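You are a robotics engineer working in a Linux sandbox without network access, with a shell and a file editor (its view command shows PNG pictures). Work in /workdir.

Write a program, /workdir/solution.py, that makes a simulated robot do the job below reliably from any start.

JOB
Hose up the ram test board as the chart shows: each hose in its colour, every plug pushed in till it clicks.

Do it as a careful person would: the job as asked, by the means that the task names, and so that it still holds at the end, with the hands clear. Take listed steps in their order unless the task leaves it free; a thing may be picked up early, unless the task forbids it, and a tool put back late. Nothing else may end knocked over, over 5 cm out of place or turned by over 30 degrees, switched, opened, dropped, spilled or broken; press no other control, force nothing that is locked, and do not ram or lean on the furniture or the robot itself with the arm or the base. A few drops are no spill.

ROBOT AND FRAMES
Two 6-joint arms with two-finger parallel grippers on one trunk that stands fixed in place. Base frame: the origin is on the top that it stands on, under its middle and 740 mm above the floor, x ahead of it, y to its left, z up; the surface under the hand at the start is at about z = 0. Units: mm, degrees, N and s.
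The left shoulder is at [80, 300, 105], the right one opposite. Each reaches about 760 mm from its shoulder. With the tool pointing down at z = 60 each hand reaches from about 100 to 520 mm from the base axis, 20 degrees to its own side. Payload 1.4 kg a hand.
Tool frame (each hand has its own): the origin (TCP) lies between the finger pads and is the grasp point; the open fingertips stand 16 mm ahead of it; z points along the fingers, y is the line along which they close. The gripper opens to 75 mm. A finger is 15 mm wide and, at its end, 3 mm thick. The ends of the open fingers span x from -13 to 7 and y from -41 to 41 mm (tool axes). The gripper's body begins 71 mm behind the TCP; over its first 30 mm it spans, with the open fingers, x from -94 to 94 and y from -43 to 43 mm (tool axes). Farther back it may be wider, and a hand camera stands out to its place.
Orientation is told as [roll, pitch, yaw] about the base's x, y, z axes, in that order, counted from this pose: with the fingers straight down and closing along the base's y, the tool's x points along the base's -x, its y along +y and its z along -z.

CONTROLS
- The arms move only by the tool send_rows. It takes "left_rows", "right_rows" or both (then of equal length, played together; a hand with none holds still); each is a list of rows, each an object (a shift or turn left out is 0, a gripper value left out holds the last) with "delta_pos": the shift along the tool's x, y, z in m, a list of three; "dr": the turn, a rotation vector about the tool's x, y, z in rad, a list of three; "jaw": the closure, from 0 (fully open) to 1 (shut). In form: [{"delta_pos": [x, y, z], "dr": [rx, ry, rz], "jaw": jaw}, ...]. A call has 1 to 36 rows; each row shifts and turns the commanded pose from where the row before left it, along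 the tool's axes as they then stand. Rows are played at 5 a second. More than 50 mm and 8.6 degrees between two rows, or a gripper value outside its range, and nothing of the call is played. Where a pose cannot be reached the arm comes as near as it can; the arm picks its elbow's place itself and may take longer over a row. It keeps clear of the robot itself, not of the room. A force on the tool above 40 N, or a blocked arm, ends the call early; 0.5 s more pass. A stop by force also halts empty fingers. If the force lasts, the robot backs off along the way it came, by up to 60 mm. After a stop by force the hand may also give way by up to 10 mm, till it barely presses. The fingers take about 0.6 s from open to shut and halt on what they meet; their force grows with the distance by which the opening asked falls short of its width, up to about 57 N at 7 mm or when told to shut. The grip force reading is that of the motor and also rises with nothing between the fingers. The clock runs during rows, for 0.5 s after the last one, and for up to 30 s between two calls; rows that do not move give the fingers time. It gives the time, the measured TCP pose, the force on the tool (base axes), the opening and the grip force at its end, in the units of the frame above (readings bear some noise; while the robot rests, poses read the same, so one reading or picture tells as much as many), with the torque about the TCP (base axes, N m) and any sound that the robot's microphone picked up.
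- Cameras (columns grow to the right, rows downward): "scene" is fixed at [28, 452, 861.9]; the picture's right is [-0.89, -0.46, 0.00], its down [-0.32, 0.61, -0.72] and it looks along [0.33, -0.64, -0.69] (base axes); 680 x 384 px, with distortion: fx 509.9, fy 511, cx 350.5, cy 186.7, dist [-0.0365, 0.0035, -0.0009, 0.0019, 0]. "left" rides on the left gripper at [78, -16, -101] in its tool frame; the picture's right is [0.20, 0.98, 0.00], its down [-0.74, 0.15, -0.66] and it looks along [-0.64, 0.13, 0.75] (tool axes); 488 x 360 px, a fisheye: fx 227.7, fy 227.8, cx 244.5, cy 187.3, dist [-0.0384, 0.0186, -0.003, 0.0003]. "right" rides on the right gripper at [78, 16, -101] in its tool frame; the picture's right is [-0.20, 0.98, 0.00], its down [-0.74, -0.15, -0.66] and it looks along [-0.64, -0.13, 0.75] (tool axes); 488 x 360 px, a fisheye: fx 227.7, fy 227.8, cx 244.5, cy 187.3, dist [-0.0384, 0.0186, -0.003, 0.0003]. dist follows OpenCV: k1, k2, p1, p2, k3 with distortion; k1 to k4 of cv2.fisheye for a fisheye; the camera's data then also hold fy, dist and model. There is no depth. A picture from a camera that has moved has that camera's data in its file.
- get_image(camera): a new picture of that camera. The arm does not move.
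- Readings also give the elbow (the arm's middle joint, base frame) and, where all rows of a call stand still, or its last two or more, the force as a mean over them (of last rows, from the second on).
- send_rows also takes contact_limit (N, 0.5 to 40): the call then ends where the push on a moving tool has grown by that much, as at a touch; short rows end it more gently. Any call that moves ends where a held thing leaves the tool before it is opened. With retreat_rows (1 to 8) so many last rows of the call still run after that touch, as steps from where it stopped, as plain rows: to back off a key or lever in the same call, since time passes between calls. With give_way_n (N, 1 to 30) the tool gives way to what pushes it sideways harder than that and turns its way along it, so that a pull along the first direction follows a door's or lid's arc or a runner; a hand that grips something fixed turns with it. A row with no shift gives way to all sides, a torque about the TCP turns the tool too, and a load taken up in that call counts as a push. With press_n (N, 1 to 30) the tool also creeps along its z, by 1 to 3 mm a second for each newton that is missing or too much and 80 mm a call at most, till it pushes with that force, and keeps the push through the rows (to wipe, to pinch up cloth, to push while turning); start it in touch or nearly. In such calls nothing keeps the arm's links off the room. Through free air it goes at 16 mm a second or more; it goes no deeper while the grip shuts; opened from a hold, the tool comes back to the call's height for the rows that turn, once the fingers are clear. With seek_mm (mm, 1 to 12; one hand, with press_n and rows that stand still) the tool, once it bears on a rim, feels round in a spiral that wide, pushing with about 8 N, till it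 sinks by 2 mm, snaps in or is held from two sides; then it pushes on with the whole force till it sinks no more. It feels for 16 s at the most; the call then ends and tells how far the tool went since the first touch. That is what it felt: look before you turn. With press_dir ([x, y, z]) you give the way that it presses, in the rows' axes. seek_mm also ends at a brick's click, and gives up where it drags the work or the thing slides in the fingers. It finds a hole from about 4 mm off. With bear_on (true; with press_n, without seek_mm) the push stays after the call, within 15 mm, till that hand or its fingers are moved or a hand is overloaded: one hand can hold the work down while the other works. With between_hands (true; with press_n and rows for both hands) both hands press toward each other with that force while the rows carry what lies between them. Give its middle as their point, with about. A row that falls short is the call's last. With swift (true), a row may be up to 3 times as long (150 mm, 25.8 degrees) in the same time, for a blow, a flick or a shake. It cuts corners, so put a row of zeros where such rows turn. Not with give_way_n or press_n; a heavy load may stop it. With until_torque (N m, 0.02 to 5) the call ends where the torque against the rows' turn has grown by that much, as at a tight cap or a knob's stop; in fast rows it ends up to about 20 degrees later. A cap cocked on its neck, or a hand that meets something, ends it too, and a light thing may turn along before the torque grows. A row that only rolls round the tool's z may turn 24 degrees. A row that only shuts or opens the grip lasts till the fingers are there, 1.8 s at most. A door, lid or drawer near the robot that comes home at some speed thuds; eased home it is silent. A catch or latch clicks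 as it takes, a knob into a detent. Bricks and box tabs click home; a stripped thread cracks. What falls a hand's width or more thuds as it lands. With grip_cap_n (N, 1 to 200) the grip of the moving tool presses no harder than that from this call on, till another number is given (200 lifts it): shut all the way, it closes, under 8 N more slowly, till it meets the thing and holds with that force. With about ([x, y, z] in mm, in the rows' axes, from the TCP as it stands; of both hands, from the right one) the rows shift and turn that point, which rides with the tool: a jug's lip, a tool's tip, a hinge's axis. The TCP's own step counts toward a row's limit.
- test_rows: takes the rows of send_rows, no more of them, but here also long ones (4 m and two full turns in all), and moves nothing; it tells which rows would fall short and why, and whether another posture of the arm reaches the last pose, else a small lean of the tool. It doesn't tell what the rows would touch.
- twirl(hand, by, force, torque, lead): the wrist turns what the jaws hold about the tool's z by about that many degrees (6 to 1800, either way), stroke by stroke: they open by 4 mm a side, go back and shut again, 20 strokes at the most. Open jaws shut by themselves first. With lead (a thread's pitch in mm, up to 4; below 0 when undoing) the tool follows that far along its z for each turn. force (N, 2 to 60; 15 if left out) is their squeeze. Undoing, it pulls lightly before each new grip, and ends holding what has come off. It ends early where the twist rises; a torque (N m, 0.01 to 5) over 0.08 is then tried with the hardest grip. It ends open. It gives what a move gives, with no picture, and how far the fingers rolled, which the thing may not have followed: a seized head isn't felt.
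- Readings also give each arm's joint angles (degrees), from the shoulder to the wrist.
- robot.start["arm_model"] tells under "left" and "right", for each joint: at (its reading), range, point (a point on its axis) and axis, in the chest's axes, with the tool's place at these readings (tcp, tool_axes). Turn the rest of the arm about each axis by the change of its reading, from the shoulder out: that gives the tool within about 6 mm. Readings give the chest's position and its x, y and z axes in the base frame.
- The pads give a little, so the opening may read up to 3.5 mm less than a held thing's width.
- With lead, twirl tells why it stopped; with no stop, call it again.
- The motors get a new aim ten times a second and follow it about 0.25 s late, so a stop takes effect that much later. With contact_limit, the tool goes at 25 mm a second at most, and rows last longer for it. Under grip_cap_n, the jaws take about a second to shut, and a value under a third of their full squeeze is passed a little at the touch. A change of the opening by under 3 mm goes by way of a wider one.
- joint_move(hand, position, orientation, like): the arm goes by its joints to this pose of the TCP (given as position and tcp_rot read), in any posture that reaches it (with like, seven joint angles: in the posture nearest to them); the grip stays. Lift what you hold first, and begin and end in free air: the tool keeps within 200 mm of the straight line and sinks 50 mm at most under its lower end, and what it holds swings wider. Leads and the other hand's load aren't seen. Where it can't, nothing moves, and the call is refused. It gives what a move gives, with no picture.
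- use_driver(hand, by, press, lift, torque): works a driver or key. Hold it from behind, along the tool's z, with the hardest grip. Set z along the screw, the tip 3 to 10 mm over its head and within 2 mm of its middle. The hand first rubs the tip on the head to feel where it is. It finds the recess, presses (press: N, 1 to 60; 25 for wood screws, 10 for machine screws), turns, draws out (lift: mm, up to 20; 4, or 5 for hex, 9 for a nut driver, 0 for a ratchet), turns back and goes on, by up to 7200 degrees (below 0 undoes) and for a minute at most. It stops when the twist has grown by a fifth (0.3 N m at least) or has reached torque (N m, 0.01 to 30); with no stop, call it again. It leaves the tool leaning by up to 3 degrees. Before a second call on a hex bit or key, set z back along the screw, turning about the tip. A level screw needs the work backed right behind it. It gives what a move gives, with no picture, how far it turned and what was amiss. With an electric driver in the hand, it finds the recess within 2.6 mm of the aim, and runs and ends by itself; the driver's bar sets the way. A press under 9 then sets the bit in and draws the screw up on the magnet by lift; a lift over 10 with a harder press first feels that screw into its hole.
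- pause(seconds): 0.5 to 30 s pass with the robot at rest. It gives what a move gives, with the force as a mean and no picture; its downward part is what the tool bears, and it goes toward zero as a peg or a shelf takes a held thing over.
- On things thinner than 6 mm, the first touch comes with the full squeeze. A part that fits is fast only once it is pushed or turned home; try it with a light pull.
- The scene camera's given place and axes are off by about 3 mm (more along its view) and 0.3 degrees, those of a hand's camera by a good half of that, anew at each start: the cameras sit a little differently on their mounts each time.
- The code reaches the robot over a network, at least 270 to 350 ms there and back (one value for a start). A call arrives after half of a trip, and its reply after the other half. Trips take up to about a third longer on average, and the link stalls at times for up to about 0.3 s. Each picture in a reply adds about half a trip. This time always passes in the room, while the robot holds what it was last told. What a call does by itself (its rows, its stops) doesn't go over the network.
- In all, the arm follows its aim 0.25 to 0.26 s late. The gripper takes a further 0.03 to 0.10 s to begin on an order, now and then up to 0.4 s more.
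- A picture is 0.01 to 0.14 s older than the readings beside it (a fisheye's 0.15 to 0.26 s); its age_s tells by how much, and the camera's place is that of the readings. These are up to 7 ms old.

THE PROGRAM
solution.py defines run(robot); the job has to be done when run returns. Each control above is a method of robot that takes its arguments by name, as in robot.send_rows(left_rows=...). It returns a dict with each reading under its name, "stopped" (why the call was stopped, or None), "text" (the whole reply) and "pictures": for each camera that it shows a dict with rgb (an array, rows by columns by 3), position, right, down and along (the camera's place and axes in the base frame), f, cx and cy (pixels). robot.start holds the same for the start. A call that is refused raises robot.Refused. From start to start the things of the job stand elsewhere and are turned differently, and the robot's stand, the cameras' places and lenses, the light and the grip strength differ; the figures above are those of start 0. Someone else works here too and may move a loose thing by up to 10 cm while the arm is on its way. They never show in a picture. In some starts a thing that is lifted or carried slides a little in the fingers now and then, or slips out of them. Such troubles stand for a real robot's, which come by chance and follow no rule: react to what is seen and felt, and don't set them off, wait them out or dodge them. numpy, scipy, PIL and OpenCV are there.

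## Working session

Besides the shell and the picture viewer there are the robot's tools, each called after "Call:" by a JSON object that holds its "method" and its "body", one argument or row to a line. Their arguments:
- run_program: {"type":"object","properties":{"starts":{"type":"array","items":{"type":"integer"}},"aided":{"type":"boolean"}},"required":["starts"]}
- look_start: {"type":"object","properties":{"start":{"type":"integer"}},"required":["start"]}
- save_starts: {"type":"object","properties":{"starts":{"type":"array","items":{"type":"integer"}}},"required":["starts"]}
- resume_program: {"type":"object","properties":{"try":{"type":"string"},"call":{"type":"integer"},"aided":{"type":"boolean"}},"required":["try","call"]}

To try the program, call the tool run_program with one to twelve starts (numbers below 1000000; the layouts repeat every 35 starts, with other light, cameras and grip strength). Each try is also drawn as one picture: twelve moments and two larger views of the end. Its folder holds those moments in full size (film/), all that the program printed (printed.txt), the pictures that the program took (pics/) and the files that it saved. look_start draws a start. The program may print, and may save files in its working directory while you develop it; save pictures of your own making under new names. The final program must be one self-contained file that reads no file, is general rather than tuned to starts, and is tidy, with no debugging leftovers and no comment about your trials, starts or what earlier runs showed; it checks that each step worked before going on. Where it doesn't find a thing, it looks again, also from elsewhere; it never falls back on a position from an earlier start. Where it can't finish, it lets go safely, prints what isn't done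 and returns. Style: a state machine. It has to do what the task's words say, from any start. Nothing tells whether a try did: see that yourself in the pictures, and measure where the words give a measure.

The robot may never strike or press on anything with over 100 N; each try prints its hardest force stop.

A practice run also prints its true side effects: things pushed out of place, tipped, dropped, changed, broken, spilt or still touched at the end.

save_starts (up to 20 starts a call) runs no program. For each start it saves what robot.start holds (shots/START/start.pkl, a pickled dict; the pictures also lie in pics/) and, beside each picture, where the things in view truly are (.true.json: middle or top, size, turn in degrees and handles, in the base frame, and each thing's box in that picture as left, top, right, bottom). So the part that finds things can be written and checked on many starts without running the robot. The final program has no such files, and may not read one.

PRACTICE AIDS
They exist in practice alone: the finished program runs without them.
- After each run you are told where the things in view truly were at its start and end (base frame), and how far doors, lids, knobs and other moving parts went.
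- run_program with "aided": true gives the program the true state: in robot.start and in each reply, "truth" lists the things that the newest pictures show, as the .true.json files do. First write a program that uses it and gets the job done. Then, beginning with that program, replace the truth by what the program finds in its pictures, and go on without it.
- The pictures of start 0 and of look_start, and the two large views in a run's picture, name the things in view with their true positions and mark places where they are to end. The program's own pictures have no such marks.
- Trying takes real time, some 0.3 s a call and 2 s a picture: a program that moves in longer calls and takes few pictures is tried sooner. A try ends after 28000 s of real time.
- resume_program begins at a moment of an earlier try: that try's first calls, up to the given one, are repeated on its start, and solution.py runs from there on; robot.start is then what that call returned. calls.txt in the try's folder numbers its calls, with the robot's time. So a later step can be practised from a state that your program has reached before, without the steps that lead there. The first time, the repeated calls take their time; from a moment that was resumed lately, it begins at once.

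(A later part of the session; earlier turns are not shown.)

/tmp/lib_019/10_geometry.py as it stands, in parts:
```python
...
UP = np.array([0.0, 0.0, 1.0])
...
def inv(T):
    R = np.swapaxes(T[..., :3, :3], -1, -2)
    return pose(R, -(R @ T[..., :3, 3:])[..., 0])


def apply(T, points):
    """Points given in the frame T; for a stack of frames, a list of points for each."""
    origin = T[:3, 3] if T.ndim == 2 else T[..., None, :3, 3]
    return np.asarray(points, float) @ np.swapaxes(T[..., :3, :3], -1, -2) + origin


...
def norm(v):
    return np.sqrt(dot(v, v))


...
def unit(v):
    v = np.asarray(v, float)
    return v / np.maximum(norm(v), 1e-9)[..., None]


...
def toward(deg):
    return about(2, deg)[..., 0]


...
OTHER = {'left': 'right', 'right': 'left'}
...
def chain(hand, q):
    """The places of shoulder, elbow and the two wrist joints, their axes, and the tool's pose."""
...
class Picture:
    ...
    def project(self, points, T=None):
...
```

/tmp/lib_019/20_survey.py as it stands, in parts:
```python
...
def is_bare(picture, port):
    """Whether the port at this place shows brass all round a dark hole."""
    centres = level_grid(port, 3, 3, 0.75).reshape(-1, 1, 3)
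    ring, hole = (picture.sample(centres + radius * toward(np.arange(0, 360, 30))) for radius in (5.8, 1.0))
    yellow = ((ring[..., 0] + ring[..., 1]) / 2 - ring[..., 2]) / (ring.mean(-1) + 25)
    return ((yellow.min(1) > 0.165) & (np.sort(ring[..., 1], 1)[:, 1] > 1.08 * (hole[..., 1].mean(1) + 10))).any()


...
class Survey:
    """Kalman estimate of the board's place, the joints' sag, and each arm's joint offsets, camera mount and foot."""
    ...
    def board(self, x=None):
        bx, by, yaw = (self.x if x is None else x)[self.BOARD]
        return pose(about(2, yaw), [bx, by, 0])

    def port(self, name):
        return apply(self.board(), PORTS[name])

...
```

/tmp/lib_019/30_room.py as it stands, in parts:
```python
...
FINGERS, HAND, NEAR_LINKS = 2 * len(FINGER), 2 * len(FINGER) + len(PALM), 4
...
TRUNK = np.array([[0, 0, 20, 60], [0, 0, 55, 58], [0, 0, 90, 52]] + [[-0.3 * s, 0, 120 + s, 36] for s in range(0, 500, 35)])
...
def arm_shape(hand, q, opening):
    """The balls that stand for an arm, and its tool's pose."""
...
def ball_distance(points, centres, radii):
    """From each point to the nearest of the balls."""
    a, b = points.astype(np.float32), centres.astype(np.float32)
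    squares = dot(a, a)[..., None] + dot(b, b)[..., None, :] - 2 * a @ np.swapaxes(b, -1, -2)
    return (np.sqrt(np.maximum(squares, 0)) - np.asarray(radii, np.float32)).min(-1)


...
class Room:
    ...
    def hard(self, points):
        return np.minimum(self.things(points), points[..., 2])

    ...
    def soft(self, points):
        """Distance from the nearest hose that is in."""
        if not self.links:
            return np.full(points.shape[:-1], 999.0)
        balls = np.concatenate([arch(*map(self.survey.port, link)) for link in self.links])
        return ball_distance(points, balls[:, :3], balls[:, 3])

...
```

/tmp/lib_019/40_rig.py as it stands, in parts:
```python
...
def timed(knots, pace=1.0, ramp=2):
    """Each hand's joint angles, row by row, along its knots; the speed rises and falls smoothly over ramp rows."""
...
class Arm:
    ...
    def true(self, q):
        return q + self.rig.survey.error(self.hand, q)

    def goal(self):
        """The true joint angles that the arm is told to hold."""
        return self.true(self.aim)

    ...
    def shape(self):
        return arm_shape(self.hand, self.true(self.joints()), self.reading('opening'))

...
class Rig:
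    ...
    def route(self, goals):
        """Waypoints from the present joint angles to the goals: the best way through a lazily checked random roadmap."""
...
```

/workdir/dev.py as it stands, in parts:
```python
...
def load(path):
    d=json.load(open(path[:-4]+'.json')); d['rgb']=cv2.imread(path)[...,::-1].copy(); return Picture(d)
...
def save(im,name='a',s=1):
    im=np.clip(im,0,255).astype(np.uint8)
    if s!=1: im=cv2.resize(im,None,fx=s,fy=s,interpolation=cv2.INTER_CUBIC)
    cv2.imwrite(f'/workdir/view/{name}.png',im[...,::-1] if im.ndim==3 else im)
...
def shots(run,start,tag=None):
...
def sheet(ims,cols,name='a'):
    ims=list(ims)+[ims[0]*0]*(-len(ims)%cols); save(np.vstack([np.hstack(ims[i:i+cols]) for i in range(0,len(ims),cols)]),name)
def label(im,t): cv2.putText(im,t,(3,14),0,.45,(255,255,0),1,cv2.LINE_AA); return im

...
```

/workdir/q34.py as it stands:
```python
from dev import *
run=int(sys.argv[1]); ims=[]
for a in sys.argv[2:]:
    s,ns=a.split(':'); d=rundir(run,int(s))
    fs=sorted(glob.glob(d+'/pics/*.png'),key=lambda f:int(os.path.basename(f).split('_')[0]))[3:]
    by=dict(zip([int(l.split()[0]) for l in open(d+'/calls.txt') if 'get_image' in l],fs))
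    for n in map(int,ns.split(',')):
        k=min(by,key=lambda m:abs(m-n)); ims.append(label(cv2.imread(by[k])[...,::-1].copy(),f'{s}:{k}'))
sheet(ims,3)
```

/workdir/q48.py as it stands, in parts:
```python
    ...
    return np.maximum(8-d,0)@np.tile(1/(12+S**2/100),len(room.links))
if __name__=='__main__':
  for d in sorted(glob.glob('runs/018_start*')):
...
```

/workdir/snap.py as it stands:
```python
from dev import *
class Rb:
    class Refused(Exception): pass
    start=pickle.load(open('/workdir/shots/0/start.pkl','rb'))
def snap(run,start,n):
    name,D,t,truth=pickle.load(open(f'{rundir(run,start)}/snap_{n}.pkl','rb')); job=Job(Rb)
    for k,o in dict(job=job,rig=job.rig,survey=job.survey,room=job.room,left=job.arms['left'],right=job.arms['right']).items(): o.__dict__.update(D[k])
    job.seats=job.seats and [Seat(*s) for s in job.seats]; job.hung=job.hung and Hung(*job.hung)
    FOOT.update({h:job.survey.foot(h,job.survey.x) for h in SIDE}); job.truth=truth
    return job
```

```bash
cd /workdir; python3 st.py 019; python3 st2.py 019; grep -H -E "pop|thud|leant|closure" runs/019_start*/log.txt | sed 's/runs.019_start//; s/.log.txt//' | cut -c1-200
```

```text
start112 NOSE2 r65 .; B2 l-50 .; TAIL2 l-75 .; TAIL2 l-114 .; TAIL2 l-72 h-8@0 .:|.:|.:|.:|.|.:|.; TAIL2 l-115 .; TAIL2 l-115 .
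start134 NOSE2 r85 .; B2 l-65 .; TAIL2 l-70 .; A2 r15 .; OUT l-100 .; P r45 .; TAIL1 l-72 h1@15 .:|.; A1 r35 .; B1 r25 s-12@29 .; NOSE1 l-90 .
start16 NOSE2 r65 .; B2 l-30 .; TAIL2 l-75 .; A2 r-20 .; TAIL1 l-75 .; A1 r-4 .; P l-65 .; OUT r-9 .; B1 r-10 .; NOSE1 l-90 .:|.
start39 NOSE2 r80 .; B2 l-5 .; TAIL2 l-75 .:; A2 r-30 .; TAIL1 l-75 .; A1 r5 .; P r-20 .; OUT l-80 .; B1 r-5 .; NOSE1 l-101 .
start48 TAIL2 l-75 .; A2 r20 .:; TAIL1 l-75 .; A1 r-10 .; NOSE2 r75 .:|.; B2 l10 .; P r-10 .; OUT l-75 .; B1 r-0 .; NOSE1 l-80 .
start53 NOSE2 r55 .; B2 l-75 .; TAIL2 r-55 .; A2 l-69 .; TAIL1 l-75 .; A1 r-25 .; NOSE1 r-30 .; B1 l-30 s-10@10 .; P r-10 .; OUT l-90 .; NOSE2 r55 .; NOSE2 r55 .; NOSE2 r65 .; NOSE2 r55 .
start61 NOSE2 r55 .; B2 l-55 .; TAIL2 r-50 .; A2 l-70 .; TAIL1 l-75 .; A1 r-10 .; NOSE1 r-30 .; B1 l-25 s-9@14 .; OUT l-105 .; P r-5 .
start62 TAIL2 l-75 .; A2 r20 .; TAIL1 l-75 .; A1 r-10 .; NOSE2 r85 .; B2 l10 .; P r-10 .; OUT l-80 .; B1 r-5 .; NOSE1 l-86 .
start65 NOSE2 r50 .:; B2 r30 .:; TAIL2 r-49 .; A2 l-64 .; TAIL1 l-75 .; A1 r-35 .; P r-25 .; OUT l-90 .; B1 r-30 s-10@10 .; NOSE1 l-80 .
start67 NOSE2 r70 .; B2 l-5 .; TAIL2 l-75 .; A2 r-25 .; TAIL1 l-75 .; A1 r-0 .; P r-20 .; OUT l-85 .; B1 r-5 .; NOSE1 l-90 .
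start69 NOSE2 r65 .; B2 l-60 .; TAIL2 l-75 .; TAIL2 l-116 .; A2 l-70 .; TAIL1 l-75 .; A1 r15 .; NOSE1 r11 h5@43 .; B1 l-15 .; P l-55 .; OUT r40 h5@43 |.
start98 NOSE2 r50 .; B2 l-75 .; TAIL2 l-75 .; TAIL2 l-75 .; TAIL2 l-115 .; TAIL2 l-70 .; TAIL2 l-75 .; TAIL2 l-70 .; TAIL2 l-115 .

start112 t3 b8; LGt1 b8; t1 b9; LGt18 b23; t48 b50; t48 b59; X; t48 b61; t47 b59; t45; t45 b59; LGt38 b64; t28 b62; t28 b58; X; t28 b63; X; t22 b60; t35 b54; X; t35 b50; X; t34 b27
start134 t5 b3; LGt21 b15; t4 b8; t7 b13; LGt12 b12; t4 b10; LGt4 b9; t4 b5; LGt14 b13; X; t18 b8
start16 t6 b4; t5 b10; t7 b9; t8 b46 R7.1; X; t4 b15; LGt13 b17; X; t10 b19; LGt6 b10
start39 t5 b8; t5 b11; t5 b8; t5 b39 R19.9; X; t5 b12; t5 b5
start48 t5 b13; t5 b7; X; t4 b7; LGt8 b24; t6 b1; t5 b8; t8 b10; LGt9 b15
start53 t5 b11; t5 b10; t5 b13; X; t2 b10; LGt17 b2; t4 b7; t25 b32; LGt44 b51; X; t49 b61 R10.7; LGt52 b59; LGt55 b66
start61 t5 b3; t4 b8; t4 b8; t6 b5; t5 b38; t5 b5; t5 b7
start62 t5 b11; t5 b8; LGt10 b5; t5 b8; t5 b48; t5 b9; LGt3 b10; t6 b3
start65 t6 b8; t6 b6; t5 b18; t4 b8; t4 b3; LGt24 b22; X; t24 b34
start67 t5 b5; t5 b11; t5 b13; t5 b10; t5 b7; LGt8 b13
start69 t5 b3; t5 b16; t38; t37 b39; t3 b9; LGt59 b25; t2 b11 R7.3; LGt21 b47; t20 b48; X; t5 b8; X; t4 b8
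start98 t6 b3; t5 b5; t30 b48; t35 b34; t31 b49; X; t33 b49; t33 b38; t40 b48; t53 b63
121 snap mean [ 1.   0.1 -8.9] std [2.5 1.2 1.1] truth [-0.9 -0.2  1.8] [2.1 0.8 1.4]
left -180 -50 56 snap [ 1.3 -0.1 -8.8] [2.3 0.9 1.1] truth [-1.   0.   1.9] [2.1 0.9 1.3] tries 1.04 tilt 2.6
left -50 40 9 snap [-0.5 -0.9 -9.3] [2.7 0.5 0.7] truth [-0.1 -0.2  1.3] [1.5 0.5 0.5] tries 1.0 tilt 1.8
right -180 -50 1 snap [ 1.3  1.5 -9.8] [0. 0. 0.] truth [-2.3  0.   4.4] [0. 0. 0.] tries 1.0 tilt 1.0
right -50 40 37 snap [ 0.8  1.  -9. ] [2.2 0.7 1.2] truth [-0.9 -0.4  1.1] [2.  0.7 1.4] tries 1.0 tilt 2.4
right 40 180 18 snap [ 1.2 -1.1 -8.9] [3.4 1.1 1. ] truth [-1.4 -0.   2.6] [2.6 0.7 1.3] tries 1.06 tilt 2.9
NOSE2 right 85 [ 0.  -0.1  6.4] [2.6 1.3 2.6] 4 [-4.7 -2.4 -9.1] 1 plug_first 34
TAIL1 left -72 [10.1  7.3 20.4] [-1.4  0.2  2.9] 6 [ 5.3 -1.1 -8.3] 2 plug_first 34
B1 right -10 [0.3 0.  5.4] [ 3.5 -1.3  1.6] 6 [-4.6  1.8 -9.4] 1 plug_first 16
NOSE1 left -90 [ 2.1 -0.3  6.9] [-9.3  0.9  3.1] 2 [ 9.5  0.9 -8.4] 2 plug_second 16
B2 left -5 [ 0.3 -0.7  9.5] [3.2 0.5 1.5] 6 [ -7.1  -1.2 -10. ] 1 plug_second 39
A2 right 20 [-0.1  0.6  6.4] [-6.   1.8  1.6] 2 [ 6.1  0.8 -9.1] 1 plug_second 48
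NOSE2 right 75 [-0.2 -0.3  6.4] [-4.7  0.5  4.6] 3 [ 5.1 -2.4 -9.3] 2 plug_first 48
A2 left -69 [0.6 0.9 6.6] [-3.7  0.5  0.4] 3 [ 5.1 -1.6 -8.9] 1 plug_second 53
NOSE2 right 85 [ 1.1 -0.5  5.8] [-3.9  0.9  3.2] 4 [ 5.1 -1.8 -8.7] 1 plug_first 62
B1 right -5 [ 0.4 -0.5  6.6] [-3.  -0.6  1.4] 3 [ 4.6  1.6 -9. ] 1 plug_first 62
NOSE2 right 50 [1.  0.6 5.9] [-4.8  0.7  2.1] 3 [ 4.7  0.4 -8.5] 1 plug_first 65
A2 left -64 [0.8 0.6 5.6] [-4.7  1.  -0.6] 3 [ 4.7 -1.4 -6.7] 1 plug_second 65
NOSE2 right 70 [0.9 0.3 6.5] [-5.2  0.2  1.5] 5 [ 6.6 -1.9 -7.2] 1 plug_first 67
NOSE2 right 65 [ 0.7 -0.3  6. ] [-5.5  0.   2. ] 3 [ 4.8 -2.2 -8.1] 1 plug_first 69
112:[210 832]    call send_rows  {'heard': 'pop'}
112:[291 1195]    call send_rows  {'heard': 'pop'}
112:[454 1868]    call send_rows  {'heard': 'pop'}
112:[472 1938]   closure 0.0 truth in tool [(array([-16., -29.,  42.]), 'blue')]
112:[488 1995]   closure 33.0 truth in tool [(array([ -0., -22.,  31.]), 'blue')]
112:[546 2226]    call send_rows  {'heard': 'pop'}
112:[562 2288]   closure 0.4 truth in tool [(array([ 0.,  5., 24.]), 'blue')]
112:[579 2349]   closure 9.7 truth in tool [(array([-1.,  2., 19.]), 'blue')]
134:[267 1043]   closure 4.3 truth in tool [(array([-46.,  -5.,  44.]), 'blac')]
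134:[455 1819]    call send_rows  {'the right forearm leant on something, up to 43 N': ''}
16:[244 951]   closure 4.7 truth in tool [(array([49., -2.,  6.]), 'blac')]
16:[331 1305]   closure 4.5 truth in tool []
48:[311 1215]   closure 4.4 truth in tool [(array([39., -3., 34.]), 'oran')]
53:[376 1450]    call send_rows  {'heard': 'pop'}
53:[380 1464]    call send_rows  {'heard': 'pop'}
53:[381 1469]    call send_rows  {'heard': 'pop, pop'}
53:[421 1634]    call send_rows  {'heard': 'pop'}
53:[474 1843]    call send_rows  {'heard': 'pop'}
53:[518 2018]    call send_rows  {'heard': 'pop'}
61:[254 1065]    call send_rows  {'left hand out of reach, approached as far as the arm can': 'row 15 (row 15: the arm would meet the other arm; short by 6.0 mm and 1.0 degrees)', 'the left forearm le
62:[244 966]   closure 4.2 truth in tool [(array([-63.,   5.,  12.]), 'blac')]
65:[325 1219]   closure 0.0 truth in tool [(array([-4.,  4., 25.]), 'oran')]
69:[160 606]    call send_rows  {'heard': 'pop'}
98:[168 617]    call send_rows  {'heard': 'pop'}
98:[237 873]    call send_rows  {'heard': 'pop'}
98:[309 1162]    call send_rows  {'heard': 'pop'}
98:[388 1463]    call send_rows  {'heard': 'pop'}
98:[460 1739]    call send_rows  {'heard': 'pop'}
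98:[533 2010]    call send_rows  {'heard': 'pop'}
```

```bash
cd /workdir; grep -n -B3 -A4 "leant" runs/019_start134/log.txt runs/019_start61/log.txt | cut -c1-600; grep -n -E "call send_rows [a-z]" runs/019_start112/log.txt | cut -c1-300; python3 - <<'E'
from dev import *
P=pickle.load(open('runs/019_start53/pics.pkl','rb'))
for n,p in P.items():
    if p['tag']=='check': print(n,p['hand'],p['ports'],p['T'][:3,3],[(t['name'][:4],t['centre']) for t in p['truth'] if 'plug' in t['name'] and t['centre'][1]<-320])
E
python3 q34.py 19 53:340,342,344,346
```

```text
runs/019_start134/log.txt-198-[454 1810]   take right op 44.9 hd -23 
runs/019_start134/log.txt-199-[454 1810]   SETBACK hand_over the orange plug has moved line [1621, 1940, 1488] ['take', 'take']
runs/019_start134/log.txt-200-[454 1810] STATE hand_over ('orange', 'NOSE1', 'B1') ['left'] 
runs/019_start134/log.txt:201:[455 1819]    call send_rows  {'the right forearm leant on something, up to 43 N': ''}
runs/019_start134/log.txt-202-[457 1832]   inspect right [ 304.8 -278.5   72.2] hd 0
runs/019_start134/log.txt-203-[461 1843]   found [ 347.3 -265.1   79.9] off [42.5 13.4  7.7] hd 135 tilt 15 scores [0.71, 0.85] truth orang [-0.3 -0.9  2.1] tilt 18 yaw 42.0
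runs/019_start134/log.txt-204-[461 1843]   held [ 413.3 -176.7  290.7] x_z -0.22 rise 32 drift [-39.2  26.2   9.5]
runs/019_start134/log.txt-205-[461 1843]   approach cost 0.7 clear 6 bulge 8 slant 58 tight 0.00
--
runs/019_start61/log.txt-105-[249 1034]    push 14 [ 2.6  0.  -8.9] lean [0.8 0.1] op 13.3 snap
runs/019_start61/log.txt-106-[251 1038] STATE plug_second ('orange', 'NOSE1', 'B1') ['left'] NOSE1
runs/019_start61/log.txt-107-[252 1050]    tight way plug_second 29/45 ends 0.00 0.44 left [ 91.  22.  78.  44. 143.  47.] tcp [ 165. -168.  190.] slack 35; crowd 0.89 hose 0.89 cramp -2.45
runs/019_start61/log.txt:108:[254 1065]    call send_rows  {'left hand out of reach, approached as far as the arm can': 'row 15 (row 15: the arm would meet the other arm; short by 6.0 mm and 1.0 degrees)', 'the left forearm leant on something, up to 4 N': ''}
runs/019_start61/log.txt-109-[254 1065]    CUT left [ 88.  19.  82.  46. 138.  45.] tcp [ 172. -144.  179.] slack 40; crowd 0.90 hose 0.54 cramp -2.44 path [[66.0, -7.0, 116.0, 57.0, 93.0, 30.0], [69.0, -4.0, 112.0, 56.0, 98.0, 32.0], [77.0, 6.0, 99.0, 51.0, 115.0, 38.0], [86.0, 17.0, 84.0, 46.0, 134.0, 44.0], [90.0, 22.0, 78.0, 44.0, 142.0, 47.0]] other [-37.3 -33.2 127.   44.3  90.    0. ] F [2.1, 6.5, -4.1]
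runs/019_start61/log.txt-110-[254 1065]   SETBACK plug_second a move was cut short line [1709, 1105, 2013, 984] ['travel', 'play', 'play']
runs/019_start61/log.txt-111-[254 1065] STATE plug_second ('orange', 'NOSE1', 'B1') ['left'] NOSE1
runs/019_start61/log.txt-112-[255 1067]    sync left [-0.1 -0.1  0.   0.1 -0.1 -0.1] 2.0
182:[367 1532]    call send_rows stopped in row 24 (left hand): the force on the tool passed its limit at 43 N (the reading {}
339 left 0 [319.91 -77.   267.26] [('oran', [390.0, -328.0, 56.0]), ('oran', [280.0, -333.0, 55.0])]
341 left 0 [330.02 -66.69 358.49] [('oran', [390.0, -328.0, 56.0]), ('oran', [280.0, -333.0, 55.0])]
344 right 0 [ 269.47 -371.43  242.63] [('oran', [390.0, -328.0, 56.0]), ('oran', [280.0, -333.0, 55.0])]
346 right 0 [ 402.97 -367.56  271.53] [('oran', [390.0, -328.0, 56.0]), ('oran', [280.0, -333.0, 55.0])]
```

```bash
cd /workdir; sed -n 20,45p dev.py; python3 - <<'E'
from dev import *
ims=[]
for p in shots(19,53,'check'):
    S=Survey(p.mounts); S.x=p.x; port=S.port('NOSE2'); print(p.n,is_bare(p,port),p.project(port))
    u,v=p.project(port).round().astype(int); im=cv2.resize(cv2.copyMakeBorder(p.rgb,50,50,50,50,0)[v+10:v+90,u+10:u+90],None,fx=5,fy=5,interpolation=cv2.INTER_CUBIC)
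    for q in p.project(port+5.8*toward(np.arange(0,360,30))): cv2.circle(im,tuple(((q-[u,v]+40+.5)*5).astype(int).tolist()),2,(0,255,0),-1)
    ims.append(im)
save(np.hstack(ims),'b')
E
```

```text
        f=by[n]
        p=Picture.__new__(Picture); p.__dict__.update(a); p.n=n; p.rgb=cv2.imread(f)[...,::-1].copy(); out.append(p)
        w=wood_colour(p.rgb); woods[p.hand]+=[w] if w is not None else []; p.gain=WOOD/np.median(woods[p.hand] or [WOOD],0)
    out=[p for p in out if not tag or p.tag.startswith(tag)]
    for p in out: p.shares=shares(p.rgb*p.gain)
    return out

def draw(im,p,plug,col=(0,255,0),k=1,off=(0,0)):
    a=plug[:3,2]; side=unit(np.cross(a,p.T[:3,3]-plug[:3,3]))
    prof=[(0,2.2),(10,2.2),(10,7.2),(22,7.2),(22,6.5),(38,6.5),(42,3),(65,3)]; pts=[along(plug,s)+u*side for s,u in prof]+[along(plug,s)-u*side for s,u in prof[::-1]]
    cv2.polylines(im,[(((p.project(np.array(pts))-off+.5)*k-.5)*16).astype(np.int32)],True,col,1,cv2.LINE_AA,4)
def crop(p,plug,half=30,k=4,more=()):
    c=p.project(along(plug,30)).round().astype(int); im=cv2.getRectSubPix(p.rgb,(2*half+1,2*half+1),tuple(map(float,c))); im=cv2.resize(im,None,fx=k,fy=k,interpolation=cv2.INTER_CUBIC)
    draw(im,p,plug,k=k,off=c-half)
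    for m in more: draw(im,p,m,(255,0,255),k=k,off=c-half)
    return im
def sheet(ims,cols,name='a'):
    ims=list(ims)+[ims[0]*0]*(-len(ims)%cols); save(np.vstack([np.hstack(ims[i:i+cols]) for i in range(0,len(ims),cols)]),name)
def label(im,t): cv2.putText(im,t,(3,14),0,.45,(255,255,0),1,cv2.LINE_AA); return im

def room_of(p):
    S=Survey(p.mounts); S.x=p.x; R=Room(S); R.board_found(); return R
def to_truth(p,s): return np.eye(4)
339 False [125.33 -30.47]Traceback (most recent call last):
  File "<stdin>", line 5, in <module>
cv2.error: OpenCV(4.12.0) /io/opencv/modules/imgproc/src/resize.cpp:4208: error: (-215:Assertion failed) !ssize.empty() in function 'resize'
```

```bash
cd /workdir; python3 - <<'E'
from dev import *
ims=[]
for p in shots(19,53,'check'):
    S=Survey(p.mounts); S.x=p.x; port=S.port('NOSE2'); print(p.n,is_bare(p,port),p.project(port))
    c=p.project(port).round(); im=cv2.resize(cv2.getRectSubPix(p.rgb,(81,81),tuple(c.tolist())),None,fx=5,fy=5,interpolation=cv2.INTER_CUBIC)
    for q in p.project(port+5.8*toward(np.arange(0,360,30))): cv2.circle(im,tuple(((q-c+40+.5)*5).astype(int).tolist()),2,(0,255,0),-1)
    ims.append(im)
save(np.hstack(ims),'b')
E
```

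```text
339 False [125.33 -30.47]
341 False [198.69  -3.93]
344 False [285.75   4.59]
346 True [199.73  83.88]
```

View /workdir/view/b.png

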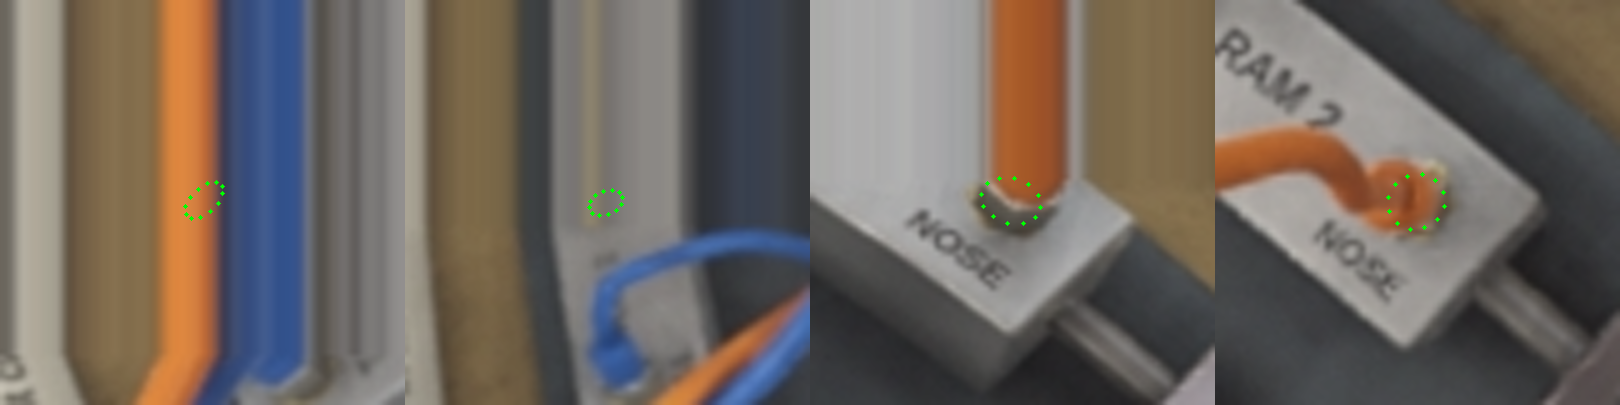

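```bash
cd /workdir; sed -n 188,203p runs/019_start134/log.txt | cut -c1-300; cat > q50.py <<'E'
from snap import *
def rep(job,J):
    sh={h:arm_shape(h,np.array(q,float),30.) for h,q in J.items()}
    for h in sh:
        c,r=sh[h].centres,sh[h].radii; o=sh[OTHER[h]]
        d=norm(c[:,None]-o.centres)-r[:,None]-o.radii; i,j=np.unravel_index(d.argmin(),d.shape)
        t=ball_distance(c,TRUNK[:,:3],TRUNK[:,3])-r
        print(h,'arm',d.min().round(),i-HAND,j-HAND,'trunk',t.min().round(),t.argmin()-HAND,'hard',(job.room.hard(c[:-2])-r[:-2]).min().round(),(job.room.hard(c[:-2])-r[:-2]).argmin()-HAND,'soft',(job.room.soft(c)-r).min().round(),(job.room.soft(c)-r).argmin()-HAND)
        print('   links',chain(h,np.array(J[h],float))[0].round().tolist())
if __name__=='__main__':
  job=snap(19,61,251); rep(job,{'left':[88,19,82,46,138,45],'right':[-37.3,-33.2,127,44.3,90,0]})
  rep(job,{'left':[84,19,65,39,94,-21],'right':[-38.8,-28.2,120.7,34.1,90,0]})
  job=snap(19,134,454); J={h:a.goal() for h,a in job.arms.items()}; print(J); rep(job,J)
  D=pickle.load(open('runs/019_start134/dq.pkl','rb'))
  for i,d in enumerate(D):
    if d[0]=='right' and np.abs(d[2]-job.arms['right'].aim).max()<0.01: print([ (e[0],e[2].round()) for e in D[i:i+4]])
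E
python3 q50.py
```

```text
[439 1743]   take left op 13.0 hd -47 slant 61 at [-4.8  0.   7.8] tipz 71.4 crowd 0.64
[439 1743]   twist 0 holder at [380.1 199.9 377.9] rise -22 hd 149
[439 1743] STATE let_go ('orange', 'NOSE1', 'B1') ['left', 'right'] 
[444 1766] PLAN ['NOSE1'] ['right B1 hd 25 c 6.5', 'left NOSE1 hd -95 c 0.1']
[444 1766] STATE hand_over ('orange', 'NOSE1', 'B1') ['left'] 
[447 1785]   inspect right [ 307.1 -285.5   90.5] hd 0
[451 1796]   found [ 290.  -285.3  121.3] off [-17.1   0.2  30.9] hd -174 tilt 12 scores [0.75, 0.77] truth orang [-1.   1.3  0.7] tilt 14 yaw 121.0
[451 1796]   held [ 274.3 -150.6  267.3] x_z -0.19 rise 74 drift [ -4.  -12.3  30.6]
[451 1796]   approach cost 4.8 clear 2 bulge 13 slant 61 tight 0.35
[454 1810]   exact [ 0.  0. -0.] 0.1 [0.75, 0.77, 0.15, 0.15]
[454 1810]   take right op 44.9 hd -23 
[454 1810]   SETBACK hand_over the orange plug has moved line [1621, 1940, 1488] ['take', 'take']
[454 1810] STATE hand_over ('orange', 'NOSE1', 'B1') ['left'] 
[455 1819]    call send_rows  {'the right forearm leant on something, up to 43 N': ''}
[457 1832]   inspect right [ 304.8 -278.5   72.2] hd 0
[461 1843]   found [ 347.3 -265.1   79.9] off [42.5 13.4  7.7] hd 135 tilt 15 scores [0.71, 0.85] truth orang [-0.3 -0.9  2.1] tilt 18 yaw 42.0
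left arm 55.0 2 8 trunk 57.0 -1 hard 57.0 -1 soft 29.0 -43
   links [[58.0, 278.0, 105.0], [61.0, 192.0, 355.0], [70.0, -60.0, 367.0], [71.0, -100.0, 305.0]]
right arm 55.0 8 2 trunk 136.0 8 hard 120.0 11 soft 86.0 -1
   links [[64.0, -314.0, 107.0], [-51.0, -227.0, 328.0], [146.0, -377.0, 371.0], [186.0, -407.0, 316.0]]
left arm 40.0 -15 6 trunk 102.0 4 hard 102.0 4 soft 107.0 -44
   links [[59.0, 278.0, 105.0], [68.0, 193.0, 355.0], [93.0, -44.0, 440.0], [99.0, -105.0, 400.0]]
right arm 40.0 6 -15 trunk 147.0 8 hard 123.0 11 soft 91.0 -1
   links [[63.0, -315.0, 107.0], [-34.0, -236.0, 339.0], [159.0, -391.0, 389.0], [205.0, -429.0, 344.0]]
{'left': array([ 69.85,  29.94,  38.58,  62.51, 107.41,   0.84]), 'right': array([ 68.65, -42.2 , 142.73,  80.84, 161.15,  97.53])}
left arm 67.0 -27 -6 trunk 134.0 8 hard 121.0 11 soft 62.0 -29
   links [[56.0, 283.0, 106.0], [101.0, 159.0, 334.0], [172.0, -34.0, 480.0], [191.0, -86.0, 431.0]]
right arm 67.0 -6 -27 trunk 145.0 2 hard 58.0 -1 soft 39.0 -12
   links [[71.0, -281.0, 104.0], [7.0, -447.0, 299.0], [99.0, -212.0, 314.0], [98.0, -214.0, 240.0]]
[('right', array([ 69., -42., 142.,  80., 162.,  99.])), ('right', array([ 69., -42., 142.,  80., 162.,  99.])), ('right', array([-18., -25., 123.,  45.,  91.,   2.])), ('left', array([ 63.,  32.,  47.,  39., 106., -59.]))]
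[('right', array([ 69., -42., 142.,  80., 162.,  99.])), ('right', array([-18., -25., 123.,  45.,  91.,   2.])), ('left', array([ 63.,  32.,  47.,  39., 106., -59.])), ('right', array([ -0., -30., 105.,  78.,  93.,  13.]))]
```

```bash
cd /workdir; cat > q51.py <<'E'
from dev import *
best=[]
for s in (61,134,69,53):
    for p in shots(19,s):
        o=0 if p.hand=='right' else 1; c,r=p.arms[o]; e=c[HAND+8]
        d=apply(inv(p.T),e); uv=p.project(e)
        if d[2]>0.55*norm(d) and 20<uv[1]<230 and 150<norm(d)<520: best.append((norm(d),s,p))
best.sort(key=lambda b:b[0]); print(len(best)); ims=[]
for _,s,p in best[:int(sys.argv[1])*9:int(sys.argv[1])]:
    im=p.rgb.copy(); im=(255*(im/255.)**.7).astype(np.uint8); o=0 if p.hand=='right' else 1; c,r=p.arms[o]
    for cc,rr in zip(c[HAND:],r[HAND:]):
        w=unit(cc-p.T[:3,3]); a=unit(np.cross(w,UP)); b=np.cross(w,a); t=np.radians(np.arange(0,360,15))[:,None]
        if apply(inv(p.T),cc)[2]>0: cv2.polylines(im,[p.project(cc+rr*(np.cos(t)*a+np.sin(t)*b)).round().astype(np.int32)],True,(0,255,0),1)
    ims.append(label(im,f'{s}:{p.n}'))
sheet(ims,3)
E
python3 q51.py 2
```

```text
13
```

View /workdir/view/a.png

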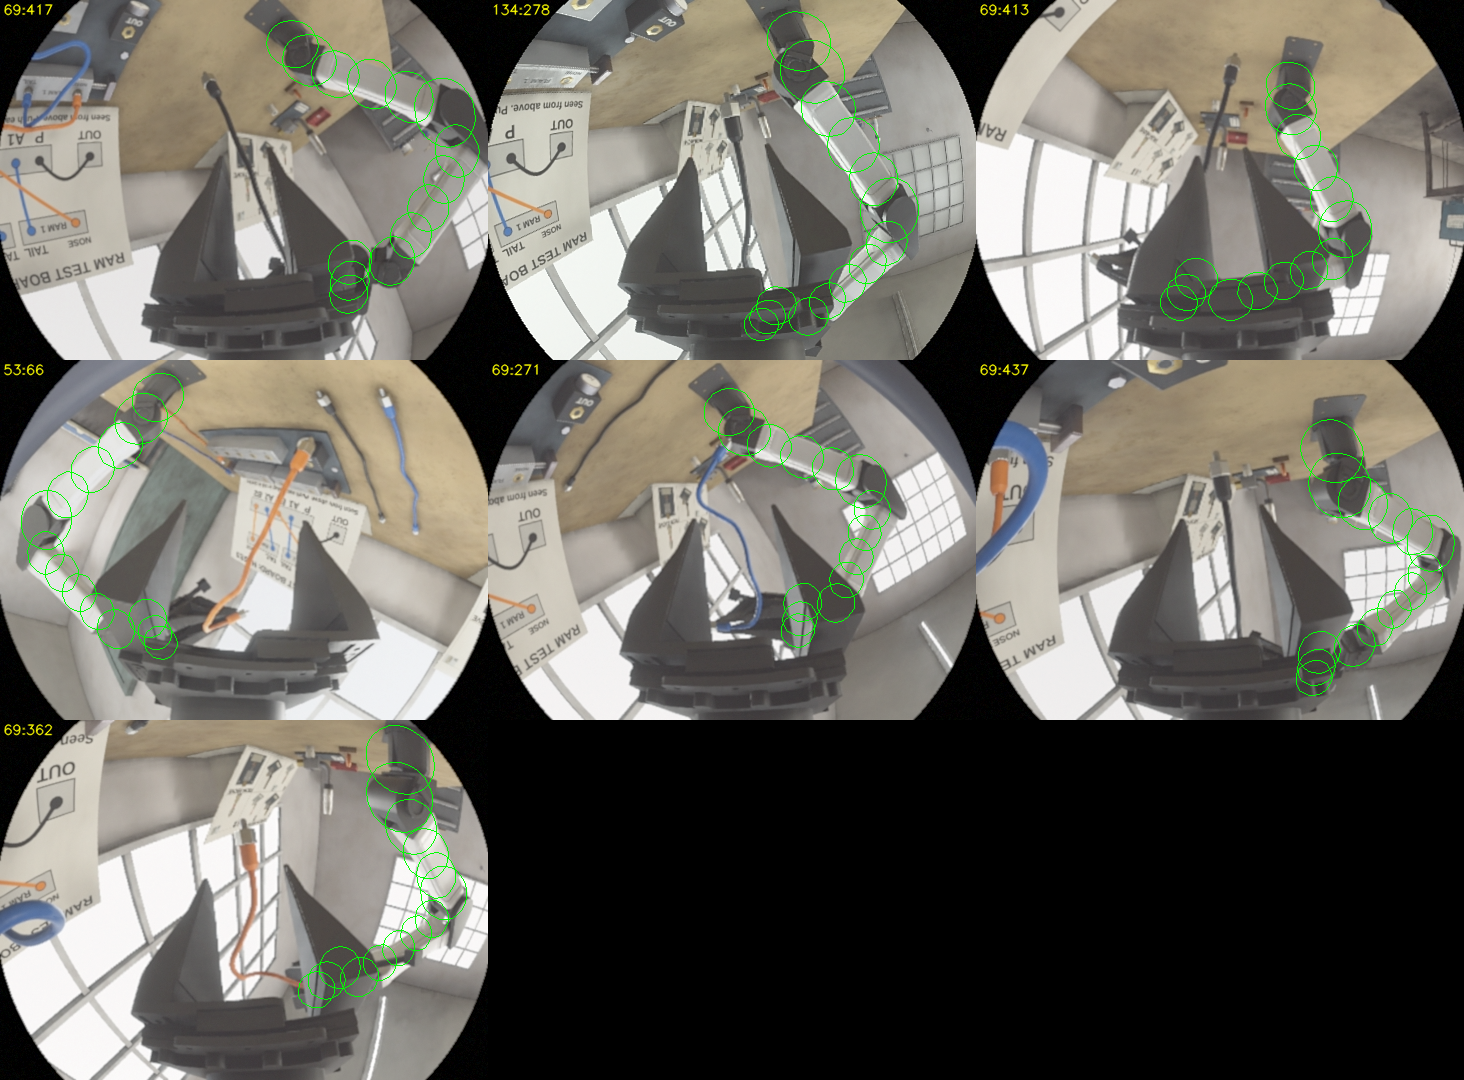

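```bash
cd /workdir; cat > q52.py <<'E'
from q50 import *
job=snap(19,134,454); rig=job.rig; rig.dangling='left'; rig.drift=None; print(job.survey.board()[:2,3])
goal=job.arms['right'].true(np.array([-18., -25., 123.,  45.,  91.,   2.])); o=job.arms['left'].shape()
for k in range(14):
    way=rig.route({'right':goal}); Q=np.concatenate([np.linspace(a['right'],b['right'],20) for a,b in zip(way,way[1:])]); sh=arm_shape('right',Q,45.)
    j,ax,T=chain('right',Q); corner=j[:,1]+60*np.cross(unit(j[:,2]-j[:,1]),ax[:,0])
    d=ball_distance(sh.centres,o.centres,o.radii)-sh.radii; h=job.room.hard(sh.centres[:,:-2])-sh.radii[:-2]
    rows=sum(len(timed({'right':np.array([a['right'],b['right']])})['right']) for a,b in zip(way,way[1:]))
    print(rows,[w['right'].round().astype(int).tolist() for w in way[1:-1]],'arm',d.min().round(),d.min(0).argmin()-HAND,'hard',h.min().round(),h.min(0).argmin()-HAND,'corner y',corner[:,1].min().round(),'x',corner[:,0].min().round(),'to arm',(ball_distance(corner,o.centres,o.radii).min()-42).round())
E
python3 q52.py; ls runs/019_start134/film runs/019_start61/film
```

```text
[234.68 -19.78]
23 [[-28, -38, 133, 65, 107, 44]] arm 37.0 2 hard 51.0 -15 corner y -450.0 x -91.0 to arm 207.0
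22 [[18, -42, 138, 73, 155, 78], [-8, -32, 123, 60, 105, 24]] arm 40.0 2 hard 58.0 -1 corner y -450.0 x -92.0 to arm 207.0
23 [[35, -64, 142, 39, 146, 31], [-19, -44, 103, 69, 98, -2]] arm 34.0 2 hard 58.0 -1 corner y -463.0 x -161.0 to arm 207.0
16 [[-7, -55, 122, 66, 109, 25]] arm 30.0 2 hard 58.0 -1 corner y -450.0 x -165.0 to arm 207.0
18 [[-5, -51, 140, 47, 102, 49]] arm 34.0 2 hard 57.0 -1 corner y -450.0 x -135.0 to arm 207.0
25 [[61, -54, 137, 72, 152, 94], [-20, -57, 135, 38, 112, 6]] arm 35.0 2 hard 58.0 -1 corner y -489.0 x -162.0 to arm 207.0
19 [[-17, -64, 155, 14, 103, 9]] arm 43.0 2 hard 52.0 -1 corner y -450.0 x -158.0 to arm 207.0
24 [[66, -55, 144, 61, 159, 75], [11, -59, 132, 55, 107, 35], [4, -42, 122, 49, 114, 11]] arm 37.0 2 hard 58.0 -1 corner y -494.0 x -169.0 to arm 207.0
20 [[33, -66, 137, 43, 136, 36], [-11, -43, 128, 50, 107, 6]] arm 34.0 2 hard 58.0 -1 corner y -466.0 x -158.0 to arm 207.0
22 [[-37, -57, 130, 52, 96, 29]] arm 36.0 2 hard 48.0 -15 corner y -450.0 x -149.0 to arm 207.0
17 [[6, -54, 149, 28, 122, 18]] arm 33.0 2 hard 56.0 -1 corner y -450.0 x -138.0 to arm 207.0
22 [[34, -64, 151, 46, 151, 52], [-10, -43, 131, 24, 123, 11]] arm 51.0 2 hard 56.0 -1 corner y -459.0 x -142.0 to arm 207.0
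21 [[-29, -57, 133, 64, 99, 36]] arm 43.0 2 hard 58.0 -1 corner y -450.0 x -150.0 to arm 207.0
24 [[47, -66, 156, 34, 155, 46], [-42, -44, 113, 54, 86, -6]] arm 52.0 2 hard 35.0 -15 corner y -475.0 x -157.0 to arm 207.0
runs/019_start134/film:
00_0s.png
01_56s.png
02_103s.png
03_192s.png
04_318s.png
05_451s.png
06_712s.png
07_939s.png
08_1165s.png
09_1440s.png
10_1696s.png
11_2014s.png

runs/019_start61/film:
00_0s.png
01_42s.png
02_83s.png
03_136s.png
04_206s.png
05_295s.png
06_423s.png
07_610s.png
08_854s.png
09_1010s.png
10_1188s.png
11_1333s.png
```

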